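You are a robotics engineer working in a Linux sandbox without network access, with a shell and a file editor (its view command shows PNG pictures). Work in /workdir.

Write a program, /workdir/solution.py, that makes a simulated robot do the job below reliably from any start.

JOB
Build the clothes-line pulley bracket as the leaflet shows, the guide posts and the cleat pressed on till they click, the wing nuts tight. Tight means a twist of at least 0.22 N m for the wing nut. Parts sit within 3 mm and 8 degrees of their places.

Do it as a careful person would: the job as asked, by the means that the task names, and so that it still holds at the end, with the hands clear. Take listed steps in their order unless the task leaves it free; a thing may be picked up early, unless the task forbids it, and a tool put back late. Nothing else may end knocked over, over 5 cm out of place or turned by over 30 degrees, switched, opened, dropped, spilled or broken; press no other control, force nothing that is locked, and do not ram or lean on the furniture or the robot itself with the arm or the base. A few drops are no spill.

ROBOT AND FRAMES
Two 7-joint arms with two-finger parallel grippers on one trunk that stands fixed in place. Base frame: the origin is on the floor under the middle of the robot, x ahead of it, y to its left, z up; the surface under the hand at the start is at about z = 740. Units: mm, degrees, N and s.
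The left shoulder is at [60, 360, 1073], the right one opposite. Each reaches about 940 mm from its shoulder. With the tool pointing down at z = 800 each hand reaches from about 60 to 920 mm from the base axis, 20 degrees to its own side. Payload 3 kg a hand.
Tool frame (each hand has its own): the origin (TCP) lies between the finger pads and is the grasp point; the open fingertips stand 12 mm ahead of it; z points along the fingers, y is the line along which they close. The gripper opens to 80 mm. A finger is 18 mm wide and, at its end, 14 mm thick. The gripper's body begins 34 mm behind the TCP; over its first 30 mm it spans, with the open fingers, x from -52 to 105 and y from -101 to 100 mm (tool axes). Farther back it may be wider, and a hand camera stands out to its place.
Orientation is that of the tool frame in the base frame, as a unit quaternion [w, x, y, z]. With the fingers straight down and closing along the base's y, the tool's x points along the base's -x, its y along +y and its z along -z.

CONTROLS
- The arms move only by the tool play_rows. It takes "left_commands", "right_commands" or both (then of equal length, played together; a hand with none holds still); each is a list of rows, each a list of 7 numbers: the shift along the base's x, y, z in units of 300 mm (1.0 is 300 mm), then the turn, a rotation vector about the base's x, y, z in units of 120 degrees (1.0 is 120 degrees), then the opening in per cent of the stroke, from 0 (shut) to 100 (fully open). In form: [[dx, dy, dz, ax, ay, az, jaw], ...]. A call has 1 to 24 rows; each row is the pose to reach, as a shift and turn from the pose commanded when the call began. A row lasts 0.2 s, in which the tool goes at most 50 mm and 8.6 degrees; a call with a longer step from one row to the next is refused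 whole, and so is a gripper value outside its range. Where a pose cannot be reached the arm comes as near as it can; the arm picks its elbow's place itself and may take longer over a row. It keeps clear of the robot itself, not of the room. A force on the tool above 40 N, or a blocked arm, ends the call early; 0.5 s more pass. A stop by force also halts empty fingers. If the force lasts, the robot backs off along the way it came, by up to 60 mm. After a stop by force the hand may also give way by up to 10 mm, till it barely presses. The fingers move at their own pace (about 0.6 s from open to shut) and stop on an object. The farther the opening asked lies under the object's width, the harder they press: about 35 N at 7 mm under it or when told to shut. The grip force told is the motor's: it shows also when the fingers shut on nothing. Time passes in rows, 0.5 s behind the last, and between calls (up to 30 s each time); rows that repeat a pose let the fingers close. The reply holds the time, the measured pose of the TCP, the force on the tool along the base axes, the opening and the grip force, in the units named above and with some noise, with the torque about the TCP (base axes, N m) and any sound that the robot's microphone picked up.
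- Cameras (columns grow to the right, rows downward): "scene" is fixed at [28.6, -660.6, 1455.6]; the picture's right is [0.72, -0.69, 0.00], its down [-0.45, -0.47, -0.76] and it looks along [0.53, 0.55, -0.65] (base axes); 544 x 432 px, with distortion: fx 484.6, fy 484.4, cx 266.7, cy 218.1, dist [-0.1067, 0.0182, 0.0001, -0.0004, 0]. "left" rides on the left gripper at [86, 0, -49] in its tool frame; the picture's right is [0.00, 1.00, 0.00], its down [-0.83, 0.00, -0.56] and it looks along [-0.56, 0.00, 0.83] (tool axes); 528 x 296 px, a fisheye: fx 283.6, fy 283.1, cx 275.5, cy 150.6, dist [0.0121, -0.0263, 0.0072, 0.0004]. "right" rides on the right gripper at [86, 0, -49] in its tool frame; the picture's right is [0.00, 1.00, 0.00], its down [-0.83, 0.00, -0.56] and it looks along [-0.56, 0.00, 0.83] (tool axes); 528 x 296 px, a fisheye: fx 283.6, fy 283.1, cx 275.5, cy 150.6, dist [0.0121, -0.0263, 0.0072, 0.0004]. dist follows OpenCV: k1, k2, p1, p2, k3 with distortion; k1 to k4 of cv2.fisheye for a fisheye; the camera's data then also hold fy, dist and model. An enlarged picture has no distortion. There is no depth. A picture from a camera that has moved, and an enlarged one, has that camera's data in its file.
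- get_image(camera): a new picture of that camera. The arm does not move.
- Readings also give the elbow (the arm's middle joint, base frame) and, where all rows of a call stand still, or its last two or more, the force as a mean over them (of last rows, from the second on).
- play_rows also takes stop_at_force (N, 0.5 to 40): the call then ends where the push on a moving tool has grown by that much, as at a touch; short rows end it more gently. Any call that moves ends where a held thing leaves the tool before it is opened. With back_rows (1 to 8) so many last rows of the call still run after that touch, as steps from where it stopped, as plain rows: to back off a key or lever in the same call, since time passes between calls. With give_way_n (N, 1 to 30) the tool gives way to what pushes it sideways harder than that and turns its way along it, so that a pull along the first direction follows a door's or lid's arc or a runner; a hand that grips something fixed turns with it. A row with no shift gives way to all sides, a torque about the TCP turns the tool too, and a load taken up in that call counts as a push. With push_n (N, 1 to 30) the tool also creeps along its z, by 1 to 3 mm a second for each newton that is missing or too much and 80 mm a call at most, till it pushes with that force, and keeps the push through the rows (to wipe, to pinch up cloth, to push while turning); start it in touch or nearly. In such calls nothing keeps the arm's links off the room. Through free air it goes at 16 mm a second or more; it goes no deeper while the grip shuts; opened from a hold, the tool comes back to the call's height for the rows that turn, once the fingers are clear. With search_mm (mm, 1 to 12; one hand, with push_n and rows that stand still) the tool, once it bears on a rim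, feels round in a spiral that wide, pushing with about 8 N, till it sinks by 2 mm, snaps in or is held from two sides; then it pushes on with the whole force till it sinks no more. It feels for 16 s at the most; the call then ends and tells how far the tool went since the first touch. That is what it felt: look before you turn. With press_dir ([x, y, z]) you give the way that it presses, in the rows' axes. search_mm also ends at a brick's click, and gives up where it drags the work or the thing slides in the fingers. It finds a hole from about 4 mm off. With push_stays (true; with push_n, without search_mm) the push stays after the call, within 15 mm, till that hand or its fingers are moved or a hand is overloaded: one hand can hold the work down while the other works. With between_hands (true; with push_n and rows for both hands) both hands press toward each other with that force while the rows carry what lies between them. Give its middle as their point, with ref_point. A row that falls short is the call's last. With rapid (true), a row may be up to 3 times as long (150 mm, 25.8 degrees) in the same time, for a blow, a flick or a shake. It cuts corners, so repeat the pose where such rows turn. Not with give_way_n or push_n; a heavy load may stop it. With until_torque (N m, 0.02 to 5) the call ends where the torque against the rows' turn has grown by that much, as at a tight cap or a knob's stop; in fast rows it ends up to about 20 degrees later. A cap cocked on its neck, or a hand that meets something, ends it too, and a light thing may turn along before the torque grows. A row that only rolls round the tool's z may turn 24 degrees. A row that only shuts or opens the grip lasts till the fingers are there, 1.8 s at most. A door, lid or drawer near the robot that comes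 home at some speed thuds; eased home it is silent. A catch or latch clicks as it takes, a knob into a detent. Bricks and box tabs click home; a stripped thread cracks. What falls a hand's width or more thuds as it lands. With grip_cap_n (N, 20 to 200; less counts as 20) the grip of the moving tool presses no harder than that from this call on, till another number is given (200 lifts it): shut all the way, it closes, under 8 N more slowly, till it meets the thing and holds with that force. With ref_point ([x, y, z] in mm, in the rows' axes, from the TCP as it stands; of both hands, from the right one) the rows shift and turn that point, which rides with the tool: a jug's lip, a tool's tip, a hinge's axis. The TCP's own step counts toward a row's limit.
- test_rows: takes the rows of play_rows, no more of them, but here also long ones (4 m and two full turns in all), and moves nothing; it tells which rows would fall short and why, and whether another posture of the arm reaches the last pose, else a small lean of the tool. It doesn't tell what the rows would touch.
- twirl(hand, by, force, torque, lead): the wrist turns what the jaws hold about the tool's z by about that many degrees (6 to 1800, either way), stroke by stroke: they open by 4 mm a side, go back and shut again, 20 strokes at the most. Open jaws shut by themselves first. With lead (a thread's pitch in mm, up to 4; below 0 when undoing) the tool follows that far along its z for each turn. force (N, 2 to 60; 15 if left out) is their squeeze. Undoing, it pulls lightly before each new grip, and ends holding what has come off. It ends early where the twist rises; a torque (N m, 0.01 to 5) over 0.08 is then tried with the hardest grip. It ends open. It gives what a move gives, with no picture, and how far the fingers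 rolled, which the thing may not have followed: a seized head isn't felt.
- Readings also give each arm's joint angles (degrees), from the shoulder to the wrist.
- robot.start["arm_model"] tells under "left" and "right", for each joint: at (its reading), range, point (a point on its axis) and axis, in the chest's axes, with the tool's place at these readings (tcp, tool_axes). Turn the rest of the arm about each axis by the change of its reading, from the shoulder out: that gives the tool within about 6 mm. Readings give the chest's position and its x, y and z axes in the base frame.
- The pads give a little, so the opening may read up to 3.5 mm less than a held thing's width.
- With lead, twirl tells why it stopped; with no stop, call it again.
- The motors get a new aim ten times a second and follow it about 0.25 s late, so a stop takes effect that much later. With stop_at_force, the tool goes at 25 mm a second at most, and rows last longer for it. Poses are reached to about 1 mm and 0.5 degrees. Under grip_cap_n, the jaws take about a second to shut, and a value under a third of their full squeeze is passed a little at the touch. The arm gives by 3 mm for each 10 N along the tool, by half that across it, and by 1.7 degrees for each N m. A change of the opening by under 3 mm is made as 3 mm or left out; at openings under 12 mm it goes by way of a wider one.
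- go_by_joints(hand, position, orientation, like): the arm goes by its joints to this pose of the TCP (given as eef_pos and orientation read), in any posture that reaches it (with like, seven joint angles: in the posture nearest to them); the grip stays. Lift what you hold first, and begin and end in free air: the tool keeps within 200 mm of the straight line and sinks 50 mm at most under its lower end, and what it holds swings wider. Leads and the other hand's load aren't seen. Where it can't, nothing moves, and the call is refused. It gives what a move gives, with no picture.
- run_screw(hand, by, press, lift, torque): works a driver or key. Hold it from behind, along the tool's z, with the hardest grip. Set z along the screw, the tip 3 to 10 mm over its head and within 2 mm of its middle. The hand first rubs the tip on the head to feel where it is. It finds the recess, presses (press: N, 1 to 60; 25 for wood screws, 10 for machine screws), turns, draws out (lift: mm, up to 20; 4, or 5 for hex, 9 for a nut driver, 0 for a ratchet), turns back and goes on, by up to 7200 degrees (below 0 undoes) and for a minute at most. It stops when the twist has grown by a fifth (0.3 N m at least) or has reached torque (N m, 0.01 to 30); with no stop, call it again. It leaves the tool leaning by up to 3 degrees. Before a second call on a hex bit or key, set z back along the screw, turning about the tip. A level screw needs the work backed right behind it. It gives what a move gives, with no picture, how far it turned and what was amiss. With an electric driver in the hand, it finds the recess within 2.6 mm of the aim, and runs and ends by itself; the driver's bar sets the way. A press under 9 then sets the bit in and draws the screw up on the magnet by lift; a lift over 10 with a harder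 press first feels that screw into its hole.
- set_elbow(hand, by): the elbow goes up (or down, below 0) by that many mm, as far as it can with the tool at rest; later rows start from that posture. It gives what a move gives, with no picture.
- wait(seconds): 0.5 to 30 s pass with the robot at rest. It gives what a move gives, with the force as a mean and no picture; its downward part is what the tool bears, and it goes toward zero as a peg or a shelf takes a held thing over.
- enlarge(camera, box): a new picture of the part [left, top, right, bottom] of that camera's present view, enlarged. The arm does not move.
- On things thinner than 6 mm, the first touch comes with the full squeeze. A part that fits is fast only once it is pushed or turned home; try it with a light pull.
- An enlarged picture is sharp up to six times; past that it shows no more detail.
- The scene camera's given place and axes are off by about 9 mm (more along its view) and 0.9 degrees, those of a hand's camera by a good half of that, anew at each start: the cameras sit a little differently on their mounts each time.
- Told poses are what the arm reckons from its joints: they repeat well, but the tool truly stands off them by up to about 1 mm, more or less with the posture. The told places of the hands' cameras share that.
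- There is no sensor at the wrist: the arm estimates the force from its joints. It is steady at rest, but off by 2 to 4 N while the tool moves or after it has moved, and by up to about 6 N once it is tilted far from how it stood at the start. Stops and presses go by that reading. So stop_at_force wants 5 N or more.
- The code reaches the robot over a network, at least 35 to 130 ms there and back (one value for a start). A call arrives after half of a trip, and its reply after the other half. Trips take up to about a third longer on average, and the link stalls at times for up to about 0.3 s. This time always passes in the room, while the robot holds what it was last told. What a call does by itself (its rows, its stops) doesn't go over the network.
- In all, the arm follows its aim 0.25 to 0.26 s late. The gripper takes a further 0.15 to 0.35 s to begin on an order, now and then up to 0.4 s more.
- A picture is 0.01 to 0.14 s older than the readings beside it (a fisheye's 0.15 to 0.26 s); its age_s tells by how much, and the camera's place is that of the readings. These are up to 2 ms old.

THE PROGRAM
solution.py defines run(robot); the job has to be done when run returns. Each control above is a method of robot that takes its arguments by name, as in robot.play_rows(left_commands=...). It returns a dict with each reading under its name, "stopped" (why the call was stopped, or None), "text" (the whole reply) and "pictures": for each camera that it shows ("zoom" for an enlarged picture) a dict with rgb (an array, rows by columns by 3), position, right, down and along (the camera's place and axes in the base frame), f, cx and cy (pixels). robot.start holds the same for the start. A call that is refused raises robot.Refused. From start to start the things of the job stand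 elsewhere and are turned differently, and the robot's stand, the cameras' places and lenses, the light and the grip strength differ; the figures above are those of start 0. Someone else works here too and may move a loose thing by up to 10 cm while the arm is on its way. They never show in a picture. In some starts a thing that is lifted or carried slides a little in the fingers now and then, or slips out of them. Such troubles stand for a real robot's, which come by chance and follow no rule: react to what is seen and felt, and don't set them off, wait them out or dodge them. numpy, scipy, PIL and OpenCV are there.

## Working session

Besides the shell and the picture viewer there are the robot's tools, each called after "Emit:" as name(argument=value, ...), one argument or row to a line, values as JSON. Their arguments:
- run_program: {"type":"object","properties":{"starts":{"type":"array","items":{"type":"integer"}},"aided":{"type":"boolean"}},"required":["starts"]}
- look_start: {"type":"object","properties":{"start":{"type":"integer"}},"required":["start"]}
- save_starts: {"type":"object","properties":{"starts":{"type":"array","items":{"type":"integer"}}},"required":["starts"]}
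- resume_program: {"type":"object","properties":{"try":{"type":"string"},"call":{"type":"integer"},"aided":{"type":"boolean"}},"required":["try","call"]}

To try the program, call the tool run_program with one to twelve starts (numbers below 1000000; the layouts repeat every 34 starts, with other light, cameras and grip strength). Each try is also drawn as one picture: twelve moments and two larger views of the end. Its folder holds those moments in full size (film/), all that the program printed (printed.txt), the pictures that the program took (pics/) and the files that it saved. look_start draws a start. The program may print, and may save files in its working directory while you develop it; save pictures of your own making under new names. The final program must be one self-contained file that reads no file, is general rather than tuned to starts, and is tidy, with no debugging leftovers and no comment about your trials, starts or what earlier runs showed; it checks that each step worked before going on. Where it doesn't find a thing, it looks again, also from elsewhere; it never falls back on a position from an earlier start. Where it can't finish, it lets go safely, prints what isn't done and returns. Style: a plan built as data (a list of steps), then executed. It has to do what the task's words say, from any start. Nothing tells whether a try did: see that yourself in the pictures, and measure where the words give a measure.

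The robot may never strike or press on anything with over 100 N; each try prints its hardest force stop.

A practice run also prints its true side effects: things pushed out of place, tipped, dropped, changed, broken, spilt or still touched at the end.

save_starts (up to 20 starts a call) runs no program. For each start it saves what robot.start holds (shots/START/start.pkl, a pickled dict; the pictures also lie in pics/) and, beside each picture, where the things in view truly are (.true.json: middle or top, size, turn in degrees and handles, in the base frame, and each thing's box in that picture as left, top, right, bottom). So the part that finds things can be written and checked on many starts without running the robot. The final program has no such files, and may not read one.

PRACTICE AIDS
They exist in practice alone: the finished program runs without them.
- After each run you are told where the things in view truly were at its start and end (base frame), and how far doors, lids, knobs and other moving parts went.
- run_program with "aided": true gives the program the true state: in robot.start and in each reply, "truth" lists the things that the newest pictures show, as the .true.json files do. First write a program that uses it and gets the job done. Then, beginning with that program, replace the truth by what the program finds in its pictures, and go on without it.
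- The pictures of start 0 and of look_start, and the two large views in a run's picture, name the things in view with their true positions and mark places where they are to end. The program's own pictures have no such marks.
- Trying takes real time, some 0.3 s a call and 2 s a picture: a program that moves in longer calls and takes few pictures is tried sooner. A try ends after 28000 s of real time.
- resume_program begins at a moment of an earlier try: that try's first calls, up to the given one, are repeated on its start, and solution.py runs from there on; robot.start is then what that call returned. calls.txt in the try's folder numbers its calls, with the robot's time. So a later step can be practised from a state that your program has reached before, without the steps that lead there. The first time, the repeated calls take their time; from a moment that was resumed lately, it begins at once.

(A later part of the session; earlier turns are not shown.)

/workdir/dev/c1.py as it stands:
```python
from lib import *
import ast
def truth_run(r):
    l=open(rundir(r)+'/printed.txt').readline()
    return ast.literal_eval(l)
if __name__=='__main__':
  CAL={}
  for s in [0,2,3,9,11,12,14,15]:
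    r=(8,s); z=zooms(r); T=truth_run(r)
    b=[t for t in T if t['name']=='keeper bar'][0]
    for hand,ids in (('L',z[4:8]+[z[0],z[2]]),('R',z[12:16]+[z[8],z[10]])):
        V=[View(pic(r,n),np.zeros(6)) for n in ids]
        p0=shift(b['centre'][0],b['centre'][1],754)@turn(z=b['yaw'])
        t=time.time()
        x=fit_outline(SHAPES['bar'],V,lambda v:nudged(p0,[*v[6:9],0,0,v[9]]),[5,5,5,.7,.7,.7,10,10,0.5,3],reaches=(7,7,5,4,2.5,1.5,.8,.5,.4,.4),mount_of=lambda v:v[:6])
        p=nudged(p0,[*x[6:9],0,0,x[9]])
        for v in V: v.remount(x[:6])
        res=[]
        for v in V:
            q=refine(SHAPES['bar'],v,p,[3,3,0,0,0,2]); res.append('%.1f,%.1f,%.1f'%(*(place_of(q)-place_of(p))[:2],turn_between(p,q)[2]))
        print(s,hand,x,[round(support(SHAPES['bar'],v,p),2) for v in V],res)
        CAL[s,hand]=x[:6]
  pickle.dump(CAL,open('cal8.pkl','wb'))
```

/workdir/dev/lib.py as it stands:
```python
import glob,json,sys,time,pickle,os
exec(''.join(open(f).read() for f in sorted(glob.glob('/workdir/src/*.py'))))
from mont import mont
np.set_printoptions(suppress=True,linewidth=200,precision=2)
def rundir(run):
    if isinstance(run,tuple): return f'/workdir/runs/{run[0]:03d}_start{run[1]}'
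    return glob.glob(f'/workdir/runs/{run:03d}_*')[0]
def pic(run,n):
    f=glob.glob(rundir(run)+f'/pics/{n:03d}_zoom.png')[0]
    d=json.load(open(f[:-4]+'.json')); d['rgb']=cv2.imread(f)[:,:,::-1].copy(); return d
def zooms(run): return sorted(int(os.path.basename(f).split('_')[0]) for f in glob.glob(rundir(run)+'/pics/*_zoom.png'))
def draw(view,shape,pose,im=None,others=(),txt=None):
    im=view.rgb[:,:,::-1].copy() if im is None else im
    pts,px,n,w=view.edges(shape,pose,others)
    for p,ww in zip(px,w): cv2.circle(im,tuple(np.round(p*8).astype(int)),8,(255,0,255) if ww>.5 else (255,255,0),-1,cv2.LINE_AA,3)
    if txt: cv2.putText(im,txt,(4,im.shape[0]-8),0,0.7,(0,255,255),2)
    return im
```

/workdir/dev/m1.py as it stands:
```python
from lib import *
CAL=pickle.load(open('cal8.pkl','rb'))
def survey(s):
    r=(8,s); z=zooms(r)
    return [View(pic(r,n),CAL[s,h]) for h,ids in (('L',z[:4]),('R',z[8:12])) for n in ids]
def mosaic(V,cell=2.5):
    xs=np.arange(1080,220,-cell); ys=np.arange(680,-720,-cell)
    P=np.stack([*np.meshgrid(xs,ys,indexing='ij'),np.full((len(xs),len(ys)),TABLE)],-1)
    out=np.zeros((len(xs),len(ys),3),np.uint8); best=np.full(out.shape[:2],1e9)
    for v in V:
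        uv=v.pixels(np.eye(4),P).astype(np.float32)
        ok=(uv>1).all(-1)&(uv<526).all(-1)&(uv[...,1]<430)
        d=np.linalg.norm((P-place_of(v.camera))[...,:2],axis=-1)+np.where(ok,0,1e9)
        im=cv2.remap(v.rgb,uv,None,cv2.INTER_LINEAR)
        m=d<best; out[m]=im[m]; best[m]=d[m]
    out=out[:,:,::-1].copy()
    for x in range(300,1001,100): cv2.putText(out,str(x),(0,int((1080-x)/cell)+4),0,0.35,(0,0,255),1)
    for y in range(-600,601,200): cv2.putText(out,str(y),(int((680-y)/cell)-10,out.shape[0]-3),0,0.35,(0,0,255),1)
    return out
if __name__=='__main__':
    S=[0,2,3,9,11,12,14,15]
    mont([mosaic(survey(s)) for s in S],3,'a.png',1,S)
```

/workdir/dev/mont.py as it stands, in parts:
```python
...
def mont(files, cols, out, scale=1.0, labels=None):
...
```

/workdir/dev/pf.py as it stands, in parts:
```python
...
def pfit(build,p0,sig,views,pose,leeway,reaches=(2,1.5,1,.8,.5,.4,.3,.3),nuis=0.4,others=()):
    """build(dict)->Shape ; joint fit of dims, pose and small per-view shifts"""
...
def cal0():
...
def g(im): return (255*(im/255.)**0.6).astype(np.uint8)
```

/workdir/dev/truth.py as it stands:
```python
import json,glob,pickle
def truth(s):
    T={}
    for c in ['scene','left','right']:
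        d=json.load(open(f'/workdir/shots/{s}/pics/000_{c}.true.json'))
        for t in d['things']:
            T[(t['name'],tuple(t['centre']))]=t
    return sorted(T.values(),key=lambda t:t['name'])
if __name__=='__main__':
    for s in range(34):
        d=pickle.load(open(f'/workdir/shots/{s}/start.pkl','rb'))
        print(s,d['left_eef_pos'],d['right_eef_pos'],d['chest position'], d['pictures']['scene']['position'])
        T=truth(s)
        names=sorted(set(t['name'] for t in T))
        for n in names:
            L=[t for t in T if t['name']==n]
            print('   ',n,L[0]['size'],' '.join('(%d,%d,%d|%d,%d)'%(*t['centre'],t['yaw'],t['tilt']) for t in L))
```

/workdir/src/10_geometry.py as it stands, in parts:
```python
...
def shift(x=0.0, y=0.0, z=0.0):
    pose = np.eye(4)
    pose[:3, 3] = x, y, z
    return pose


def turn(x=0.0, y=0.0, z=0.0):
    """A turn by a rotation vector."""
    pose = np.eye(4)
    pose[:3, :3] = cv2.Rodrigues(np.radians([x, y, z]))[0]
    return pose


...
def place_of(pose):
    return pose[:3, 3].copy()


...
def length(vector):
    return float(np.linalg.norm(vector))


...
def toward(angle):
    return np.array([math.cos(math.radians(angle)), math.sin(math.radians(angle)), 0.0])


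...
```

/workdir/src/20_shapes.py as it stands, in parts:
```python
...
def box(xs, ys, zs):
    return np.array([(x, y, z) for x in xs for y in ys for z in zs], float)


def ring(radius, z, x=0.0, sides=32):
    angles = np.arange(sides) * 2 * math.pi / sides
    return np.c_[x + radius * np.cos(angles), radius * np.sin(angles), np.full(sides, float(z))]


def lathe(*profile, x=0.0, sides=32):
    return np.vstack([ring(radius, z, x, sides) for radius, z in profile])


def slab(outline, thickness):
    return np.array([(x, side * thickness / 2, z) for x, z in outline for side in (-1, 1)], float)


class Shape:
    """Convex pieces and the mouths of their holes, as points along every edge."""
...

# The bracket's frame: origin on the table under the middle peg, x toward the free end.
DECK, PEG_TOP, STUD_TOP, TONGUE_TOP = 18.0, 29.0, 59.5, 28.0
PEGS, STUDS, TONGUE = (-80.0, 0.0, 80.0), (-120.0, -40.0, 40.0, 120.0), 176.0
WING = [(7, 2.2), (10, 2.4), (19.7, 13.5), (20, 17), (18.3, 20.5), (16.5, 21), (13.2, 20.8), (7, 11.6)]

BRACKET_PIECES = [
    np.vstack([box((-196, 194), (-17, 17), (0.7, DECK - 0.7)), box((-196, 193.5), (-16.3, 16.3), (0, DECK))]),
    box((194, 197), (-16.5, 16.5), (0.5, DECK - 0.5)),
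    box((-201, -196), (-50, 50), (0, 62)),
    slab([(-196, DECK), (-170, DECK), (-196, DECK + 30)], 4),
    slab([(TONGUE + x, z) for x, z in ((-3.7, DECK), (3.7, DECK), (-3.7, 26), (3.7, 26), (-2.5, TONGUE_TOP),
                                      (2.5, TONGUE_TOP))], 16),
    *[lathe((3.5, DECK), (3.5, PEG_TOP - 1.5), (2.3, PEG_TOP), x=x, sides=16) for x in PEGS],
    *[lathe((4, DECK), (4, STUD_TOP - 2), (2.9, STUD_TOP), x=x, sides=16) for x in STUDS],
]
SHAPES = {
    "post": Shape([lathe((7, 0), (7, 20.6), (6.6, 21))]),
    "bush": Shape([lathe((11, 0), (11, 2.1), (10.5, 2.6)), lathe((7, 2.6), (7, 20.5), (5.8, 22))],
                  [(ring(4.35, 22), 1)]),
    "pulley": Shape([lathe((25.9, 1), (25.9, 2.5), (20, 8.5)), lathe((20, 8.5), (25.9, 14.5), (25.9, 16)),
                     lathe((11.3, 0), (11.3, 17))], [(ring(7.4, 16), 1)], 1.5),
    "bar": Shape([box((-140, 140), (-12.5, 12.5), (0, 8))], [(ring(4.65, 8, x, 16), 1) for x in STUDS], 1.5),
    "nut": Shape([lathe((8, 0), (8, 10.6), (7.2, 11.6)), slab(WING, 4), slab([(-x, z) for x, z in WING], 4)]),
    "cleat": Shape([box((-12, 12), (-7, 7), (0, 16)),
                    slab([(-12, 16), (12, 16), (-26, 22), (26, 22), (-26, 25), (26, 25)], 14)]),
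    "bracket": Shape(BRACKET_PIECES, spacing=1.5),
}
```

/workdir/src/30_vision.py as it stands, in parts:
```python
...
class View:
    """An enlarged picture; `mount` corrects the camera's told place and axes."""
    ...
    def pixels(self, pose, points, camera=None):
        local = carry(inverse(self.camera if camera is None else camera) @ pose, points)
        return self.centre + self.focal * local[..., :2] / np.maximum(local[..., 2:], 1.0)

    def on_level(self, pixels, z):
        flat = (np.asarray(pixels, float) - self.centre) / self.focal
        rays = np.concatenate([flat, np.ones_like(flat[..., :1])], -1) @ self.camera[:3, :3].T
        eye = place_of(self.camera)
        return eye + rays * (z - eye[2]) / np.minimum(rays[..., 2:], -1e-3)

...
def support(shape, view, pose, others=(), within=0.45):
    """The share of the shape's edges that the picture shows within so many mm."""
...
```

View /workdir/dev/a.png

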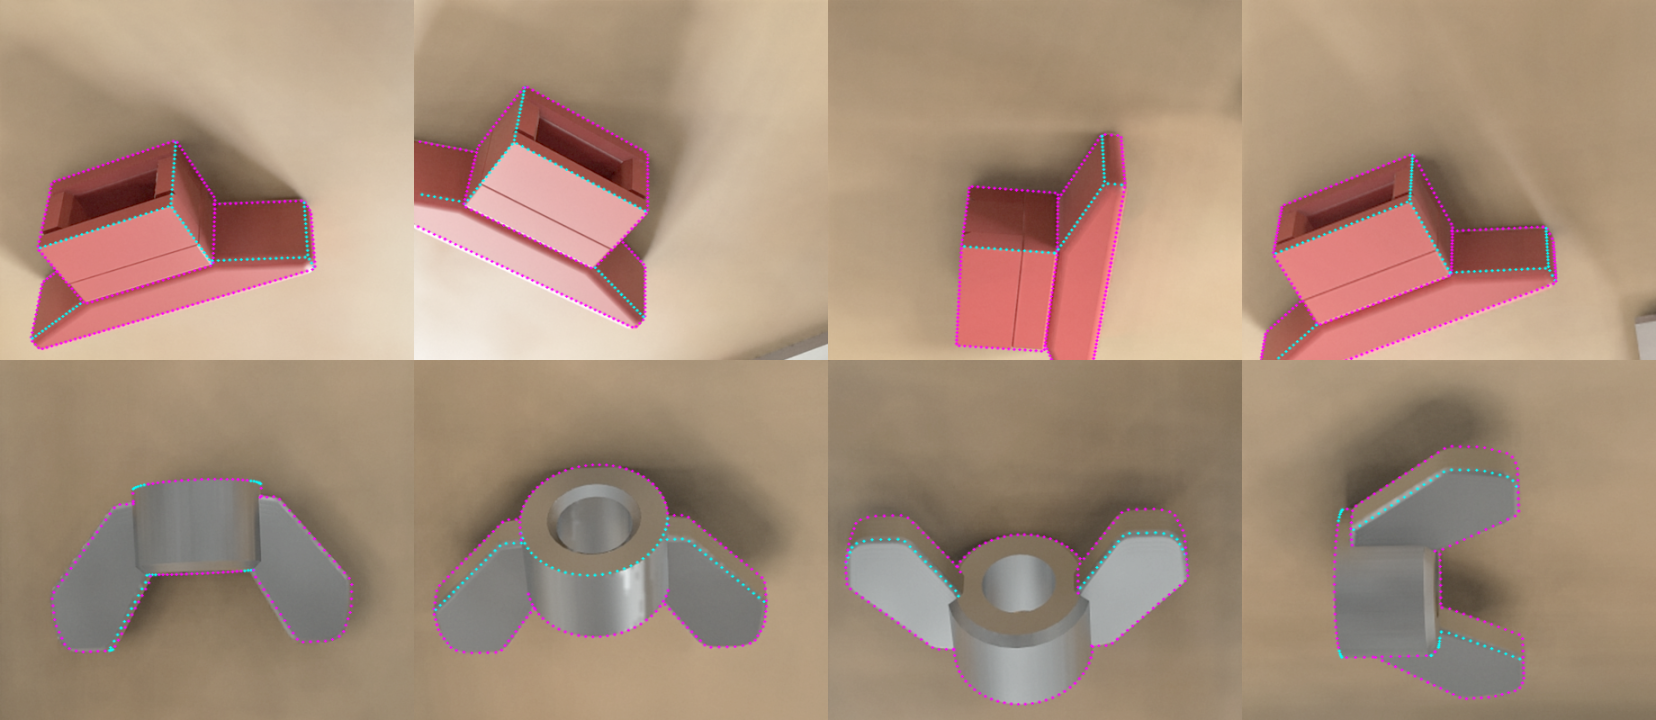

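```bash
cd /workdir/dev; cat > f2.py <<'E'
from pf import *
from truth import truth
import collections
S=collections.defaultdict(set)
for s in range(34):
    for t in truth(s): S[t['name']].add(tuple(t['size']))
print(dict(S))
C=cal0()
T=truth(0); b=[t for t in T if 'bracket' in t['name']][0]
def br(p):
    D=p['deck'];w=p['w'];c=.7
    return Shape([np.vstack([box((-196,p['end']),(-w,w),(c,D-c)),box((-196,p['end']-.5),(-w+c,w-c),(0,D))]),
    box((p['end'],p['cap']),(-p['cw'],p['cw']),(.5,p['ch'])),box((p['p0'],p['p1']),(-p['pw'],p['pw']),(0,p['ph'])),
    slab([(-196,D),(p['gx'],D),(-196,p['gz'])],4),
    slab([(p['tx']+x,z) for x,z in ((-p['tt'],D),(p['tt'],D),(-p['tt'],p['tz']-2),(p['tt'],p['tz']-2),(-p['t2'],p['tz']),(p['t2'],p['tz']))],p['tw']),
    *[lathe((p['pr'],D),(p['pr'],p['pz']-p['pc']),(p['pr2'],p['pz']),x=x,sides=16) for x in PEGS],
    *[lathe((p['sr'],D),(p['sr'],p['sz']-p['sc']),(p['sr2'],p['sz']),x=x,sides=16) for x in STUDS]],spacing=1)
p0=dict(deck=19.5,w=17.5,end=194,cap=197,cw=17,ch=19,p0=-201,p1=-196,pw=50,ph=62,gx=-170,gz=48,tx=176,tt=3.7,t2=2.5,tz=29.5,tw=16,pr=3.5,pz=30.5,pc=1.5,pr2=2.3,sr=4,sz=61,sc=2,sr2=2.9)
ids=[78,82,87,92,97,101,106,111,116,120]
V=[View(pic(7,n),C['L']) for n in ids]
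pose=shift(*b['centre'][:2],740)@turn(z=b['yaw'])@shift(2,0,0)
p,ps,pose,nu=pfit(br,p0,{k:1.5 for k in p0},V,pose,[3,3,0,0,0,2],reaches=(3,3,2,2,1.5,1,.8,.5,.4,.3,.3),nuis=.3)
print({k:round(float(v),2) for k,v in p.items()},pose,nu,b)
sh=br(p)
mont([draw(v,sh,q) for v,q in zip(V,ps)][:8],4,'a.png',0.8)
E
python3 f2.py
```

```text
{'flanged bush': {(22.0, 21.0, 22.0)}, 'guide post': {(14.0, 14.0, 21.0)}, 'keeper bar': {(280.0, 25.0, 8.0)}, 'line pulley': {(52.0, 52.0, 17.0)}, 'pulley bracket arm': {(398.0, 100.0, 62.0)}, 'wing nut': {(40.0, 16.0, 21.0)}}
{'deck': 19.13, 'w': 17.57, 'end': 194.8, 'cap': 197.95, 'cw': 16.95, 'ch': 19.17, 'p0': -200.02, 'p1': -195.25, 'pw': 50.29, 'ph': 62.6, 'gx': -172.92, 'gz': 46.85, 'tx': 176.08, 'tt': 3.53, 't2': 3.48, 'tz': 27.45, 'tw': 16.26, 'pr': 3.36, 'pz': 31.81, 'pc': 1.5, 'pr2': 3.52, 'sr': 3.9, 'sz': 61.38, 'sc': 1.28, 'sr2': 2.73} [[ -0.06   1.     0.   491.7 ]
 [ -1.    -0.06   0.   -14.43]
 [  0.     0.     1.   740.  ]
 [  0.     0.     0.     1.  ]] [[-0.29 -0.07  0.13]
 [-0.03 -0.39  0.14]
 [-0.06  0.02  0.18]
 [-0.21 -0.07 -0.  ]
 [ 0.02  0.08  0.13]
 [-0.19  0.09  0.08]
 [ 0.7   0.17 -0.33]
 [-0.21 -0.14  0.02]
 [ 0.41  0.33 -0.03]
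 [-0.14  0.    0.02]] {'name': 'pulley bracket arm', 'centre': [492.0, -14.0, 771.0], 'size': [398.0, 100.0, 62.0], 'yaw': -93.0, 'tilt': 0, 'foot_top_z': [740.0, 802.0], 'box': [329, -44, 576, 85]}
```

View /workdir/dev/a.png

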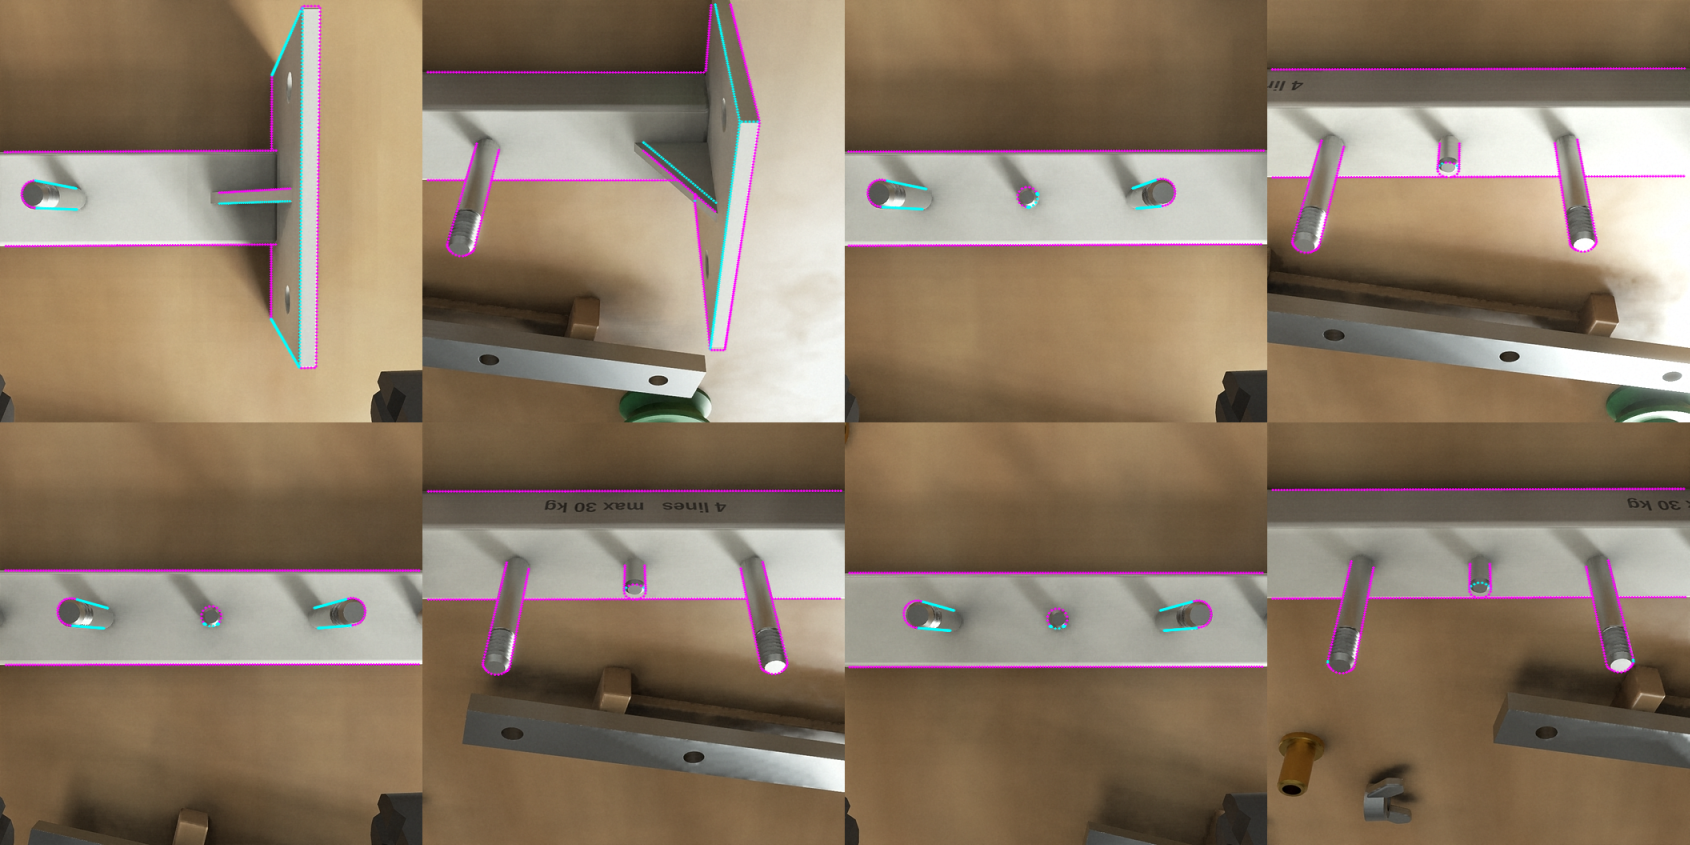

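```bash
cd /workdir/dev; cat > f3.py <<'E'
from pf import *
from truth import truth
C=cal0()
def pul(p):
    H=17;R=p['R'];e=p['e'];t=p['t'];c=p['c']
    return Shape([lathe((R-c,e),(R,e+c),(R,e+t),(p['g'],8.5)),lathe((p['g'],8.5),(R,H-e-t),(R,H-e-c),(R-c,H-e))],[(ring(p['m'],p['mz']),1)],1.5)
p0=dict(R=26,e=.5,t=2,c=.5,g=20,m=7.3,mz=16.8)
V=[View(pic(7,n),C['L']) for n in (13,18,24,29,34,38,43,48,53)]
p,ps,pose,nu=pfit(pul,p0,dict(R=1,e=1,t=1,c=.3,g=2),V,shift(653,336,740),[3,3,0,0,0,0],nuis=.3)
print({k:round(float(v),2) for k,v in p.items()},place_of(pose),nu)
ims=[draw(V[k],pul(p),ps[k],g(V[k].rgb[:,:,::-1].copy())) for k in (0,5,7,8)]
def bush(p): return Shape([lathe((p['R'],0),(p['R'],p['f']-.5),(p['R']-.5,p['f'])),lathe((p['r'],p['f']),(p['r'],p['h']-p['c']),(p['r2'],p['h']))],[(ring(p['m'],p['h']),1)])
p0=dict(R=11,f=2.6,r=7,h=22,c=1.5,r2=5.8,m=4.35)
V=[View(pic(7,n),C['L']) for n in (138,143)]
c=V[0].on_level([264,264],750); b=min((t for t in truth(0) if 'bush' in t['name']),key=lambda t:length(np.array(t['centre'])-c))
p,ps,pose,nu=pfit(bush,p0,{k:.5 for k in p0},V,shift(*b['centre'][:2],740),[3,3,0,0,0,0],nuis=.3)
print({k:round(float(v),2) for k,v in p.items()},place_of(pose),nu,b['centre'])
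ims+=[draw(v,bush(p),q,g(v.rgb[:,:,::-1].copy())) for v,q in zip(V,ps)]
mont(ims,3,'a.png',0.8)
E
python3 f3.py
```

```text
{'R': 25.88, 'e': -0.87, 't': 1.51, 'c': 0.41, 'g': 20.0, 'm': 7.3, 'mz': 16.8} [652.75 335.97 740.  ] [[-0.31 -0.05 -0.06]
 [-0.1  -0.21 -0.1 ]
 [-0.11 -0.13 -0.05]
 [ 0.34  0.44  0.02]
 [ 0.17  0.01  0.21]
 [-0.51  0.16 -0.3 ]
 [ 0.61  0.    0.03]
 [ 0.11 -0.09 -0.06]
 [-0.21 -0.13 -0.16]]
{'R': 11.07, 'f': 2.69, 'r': 7.03, 'h': 22.14, 'c': 1.5, 'r2': 5.96, 'm': 4.34} [ 404.1  -184.77  740.  ] [[ 0.    0.07 -0.01]
 [-0.01 -0.07  0.01]] [405.0, -185.0, 751.0]
```

View /workdir/dev/a.png

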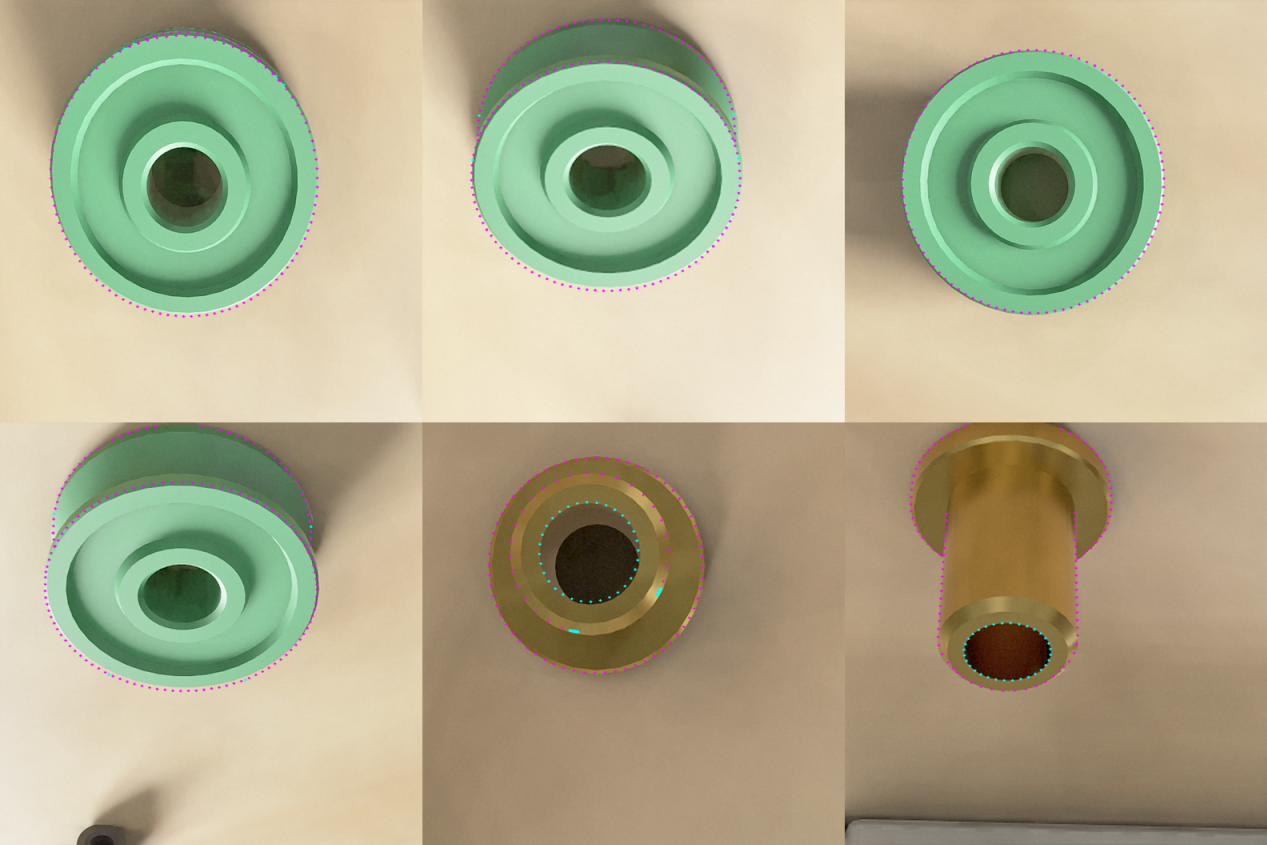

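```bash
cd /workdir/dev; cat > f3.py <<'E'
from pf import *
C=cal0()
def pul(p):
    R=p['R'];t=p['t']
    return Shape([lathe((R,p['zb']),(R,p['zb']+t),(p['g'],8.5)),lathe((p['g'],8.5),(R,p['zt']-t),(R,p['zt']))],[(ring(p['m'],p['zt']+.05),1),(ring(p['m2'],p['zt']+.05),1)],1.5)
V=[View(pic(7,n),C['L']) for n in (13,18,24,29,34,38,43,48,53)]
for t in (2,3):
  p0=dict(R=26,zb=0,zt=16.8,t=t,g=20,m=8.3,m2=21.5)
  p,ps,pose,nu=pfit(pul,p0,dict(R=.5,zb=.5,zt=.5,t=1,g=2,m=1,m2=1),V,shift(653,336,740),[3,3,0,0,0,0],nuis=.3,reaches=(1,1,.8,.5,.4,.3,.3))
  print({k:round(float(v),2) for k,v in p.items()},place_of(pose),[round(support(pul(p),v,q),2) for v,q in zip(V,ps)])
ims=[draw(V[k],pul(p),ps[k],g(V[k].rgb[:,:,::-1].copy()))[:400,40:440] for k in (0,5,7,8)]
mont(ims,4,'a.png',1)
E
python3 f3.py
```

```text
{'R': 25.95, 'zb': -0.77, 'zt': 16.99, 't': -0.12, 'g': 19.73, 'm': 8.33, 'm2': 21.92} [652.85 336.09 740.  ] [0.92, 0.93, 0.89, 0.92, 0.93, 0.96, 0.95, 0.91, 0.95]
{'R': 25.81, 'zb': -0.74, 'zt': 16.65, 't': 2.98, 'g': 20.0, 'm': 8.59, 'm2': 22.23} [652.75 335.98 740.  ] [0.99, 0.98, 0.99, 0.91, 0.97, 0.96, 0.92, 0.99, 1.0]
```

View /workdir/dev/a.png

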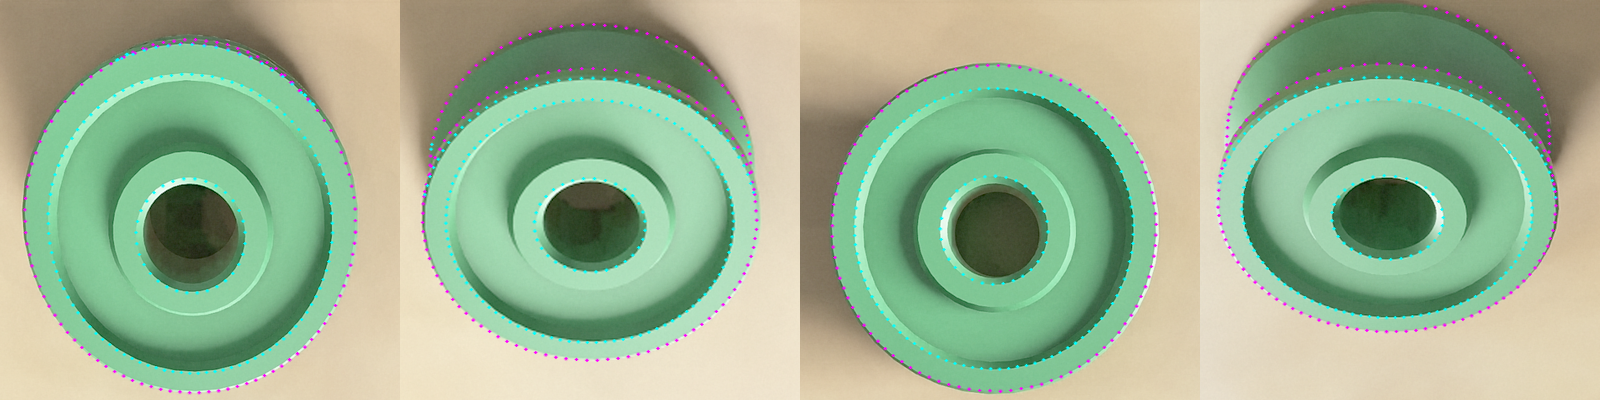

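```bash
cd /workdir; python3 - <<'E'
s=open('src/20_shapes.py').read()
i=s.index("# The bracket's frame")
s=s[:i]+'''# The bracket's frame: origin on the table under the middle peg, x toward the free end.
DECK, PEG_TOP, STUD_TOP, TONGUE_TOP = 19.5, 30.5, 61.2, 29.0
PEGS, STUDS, TONGUE = (-80.0, 0.0, 80.0), (-120.0, -40.0, 40.0, 120.0), 176.0
WING = [(7, 1.9), (10.4, 1.9), (19.7, 13.3), (19.7, 17), (18.3, 20.2), (16.5, 21), (12.8, 21), (7, 11.6)]
HORN = [(12, 16), (27.6, 22.2), (27.6, 25.5)]


def mirrored(outline):
    return [(-x, z) for x, z in outline]


SHAPES = {
    "post": Shape([lathe((7, 0), (7, 20.6), (6.6, 21))]),
    "bush": Shape([lathe((11, 0), (11, 2.2), (10.5, 2.7)), lathe((7, 2.7), (7, 20.6), (5.9, 22))],
                  [(ring(4.35, 22), 1)]),
    "pulley": Shape([lathe((25.9, 0), (25.9, 2.7), (20, 8.5)), lathe((20, 8.5), (25.9, 14.3), (25.9, 16.9))],
                    [(ring(radius, z), up) for radius in (8.5, 22.1) for z, up in ((17, 1), (-0.1, -1))], 1.5),
    "bar": Shape([box((-140, 140), (-12.5, 12.5), (0, 8))], [(ring(4.65, 8, x, 16), 1) for x in STUDS], 1.5),
    "nut": Shape([lathe((8.4, 0), (8.4, 10.3), (7.6, 11.1)), slab(WING, 3.7), slab(mirrored(WING), 3.7)],
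                 [(ring(4.1, 11.1), 1), (ring(5.1, 0), -1)]),
    "cleat": Shape([box((-12.5, 12.5), (-7.5, 7.5), (0, 16)), slab(HORN + mirrored(HORN), 12.8)]),
    "bracket": Shape([
        np.vstack([box((-195, 195), (-17.5, 17.5), (0.7, DECK - 0.7)), box((-195, 195), (-16.8, 16.8), (0, DECK))]),
        box((195, 198), (-17, 17), (0.5, DECK - 0.5)),
        box((-200, -195), (-50, 50), (0, 62)),
        slab([(-195, DECK), (-172, DECK), (-195, 47)], 4),
        shift(TONGUE)[:3, 3] + slab([(3.6, DECK), (3.6, 27), (2.5, TONGUE_TOP), (-2.5, TONGUE_TOP), (-3.6, 27),
                                     (-3.6, DECK)], 16),
        *[lathe((3.4, DECK), (3.4, PEG_TOP - 1), (2.5, PEG_TOP), x=x, sides=16) for x in PEGS],
        *[lathe((3.9, DECK), (3.9, STUD_TOP - 1.3), (2.8, STUD_TOP), x=x, sides=16) for x in STUDS],
    ], spacing=1.5),
}
'''
open('src/20_shapes.py','w').write(s)
E
cd dev; cat > k1.py <<'E'
from m1 import *
from c1 import truth_run
import collections
D=collections.defaultdict(list)
for s in [0,2,3,9,11,12,14,15]:
    T=truth_run((8,s))
    for k,v in enumerate(survey(s)):
        L=np.log(cv2.GaussianBlur(v.rgb.astype(np.float32),(0,0),1)+10)
        F=np.dstack([L[...,0]-L[...,1],L[...,1]-L[...,2],L[...,1]])
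        w=(F[...,0]>.05)&(F[...,1]>.12); ref=np.median(F[w],axis=0)
        D['woodabs'].append(ref)
        for t in T:
            c=np.array(t['centre']); 
            if 'pulley bracket' in t['name']: c=c-[0,0,12]+toward(t['yaw'])*20
            if t['name']=='line pulley': c=c+[15,0,8]
            if 'bush' in t['name']: c=c+[0,0,-2]
            u=v.pixels(np.eye(4),c).astype(int)
            if (u>20).all() and u[0]<508 and u[1]<420:
                D[t['name']].append(np.median(F[u[1]-3:u[1]+4,u[0]-3:u[0]+4].reshape(-1,3),axis=0)-ref)
for n,a in D.items():
    a=np.array(a); print(n,len(a)); print(np.percentile(a,[0,5,50,95,100],axis=0).T)
E
python3 k1.py
```

```text
woodabs 64
[[0.1  0.11 0.17 0.25 0.26]
 [0.19 0.21 0.27 0.31 0.32]
 [4.52 4.69 5.08 5.31 5.37]]
pulley bracket arm 16
[[-0.2  -0.2  -0.18 -0.16 -0.16]
 [-0.27 -0.27 -0.25 -0.23 -0.22]
 [-0.2   0.02  0.28  0.47  0.5 ]]
keeper bar 22
[[-0.24 -0.24 -0.22 -0.19 -0.17]
 [-0.32 -0.32 -0.3  -0.25 -0.25]
 [-0.68 -0.51 -0.24  0.01  0.01]]
line pulley 51
[[-0.9  -0.88 -0.74 -0.5  -0.43]
 [-0.04  0.01  0.13  0.18  0.19]
 [-0.37 -0.27 -0.11  0.16  0.41]]
guide post 25
[[-0.22 -0.21 -0.17 -0.11 -0.1 ]
 [-0.31 -0.3  -0.27 -0.22 -0.2 ]
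 [-1.15 -1.12 -0.81 -0.4  -0.21]]
flanged bush 58
[[-0.01  0.02  0.08  0.23  0.26]
 [ 0.13  0.2   0.46  0.65  0.84]
 [-2.05 -1.58 -0.56 -0.3  -0.2 ]]
wing nut 52
[[-0.22 -0.21 -0.17 -0.01  0.01]
 [-0.3  -0.29 -0.25 -0.05 -0.02]
 [-1.28 -1.13 -0.37 -0.05  0.06]]
```

```bash
cd /workdir/dev; cat > k2.py <<'E'
from m1 import *
def classes(v):
    L=np.log(cv2.GaussianBlur(v.rgb.astype(np.float32),(0,0),1)+10)
    a,b,l=L[...,0]-L[...,1],L[...,1]-L[...,2],L[...,1]
    w=(a>.05)&(b>.12); a=a-np.median(a[w]); b=b-np.median(b[w]); l=l-np.median(l[w])
    out=v.rgb[:,:,::-1]//2
    out[(a+b<-.22)&(l<.25)]=(255,0,0)
    out[(a+b<-.22)&(l>=.25)]=(255,255,0)
    out[(a+b<-.32)&(l>=.25)]=(255,255,255)
    out[(a<-.33)&(b>-.15)]=(0,255,0)
    out[(b>.2)&(b>a+.1)]=(0,255,255)
    out[(a>.25)&(a>b+.25)]=(0,0,255)
    return out
ims=[]
for s in (2,11,12,15):
    V=survey(s); ims+=[classes(V[k]) for k in (0,2,3,6,7)]
mont(ims,5,'a.png',.62)
E
python3 k2.py
```

```text
(no output)
```

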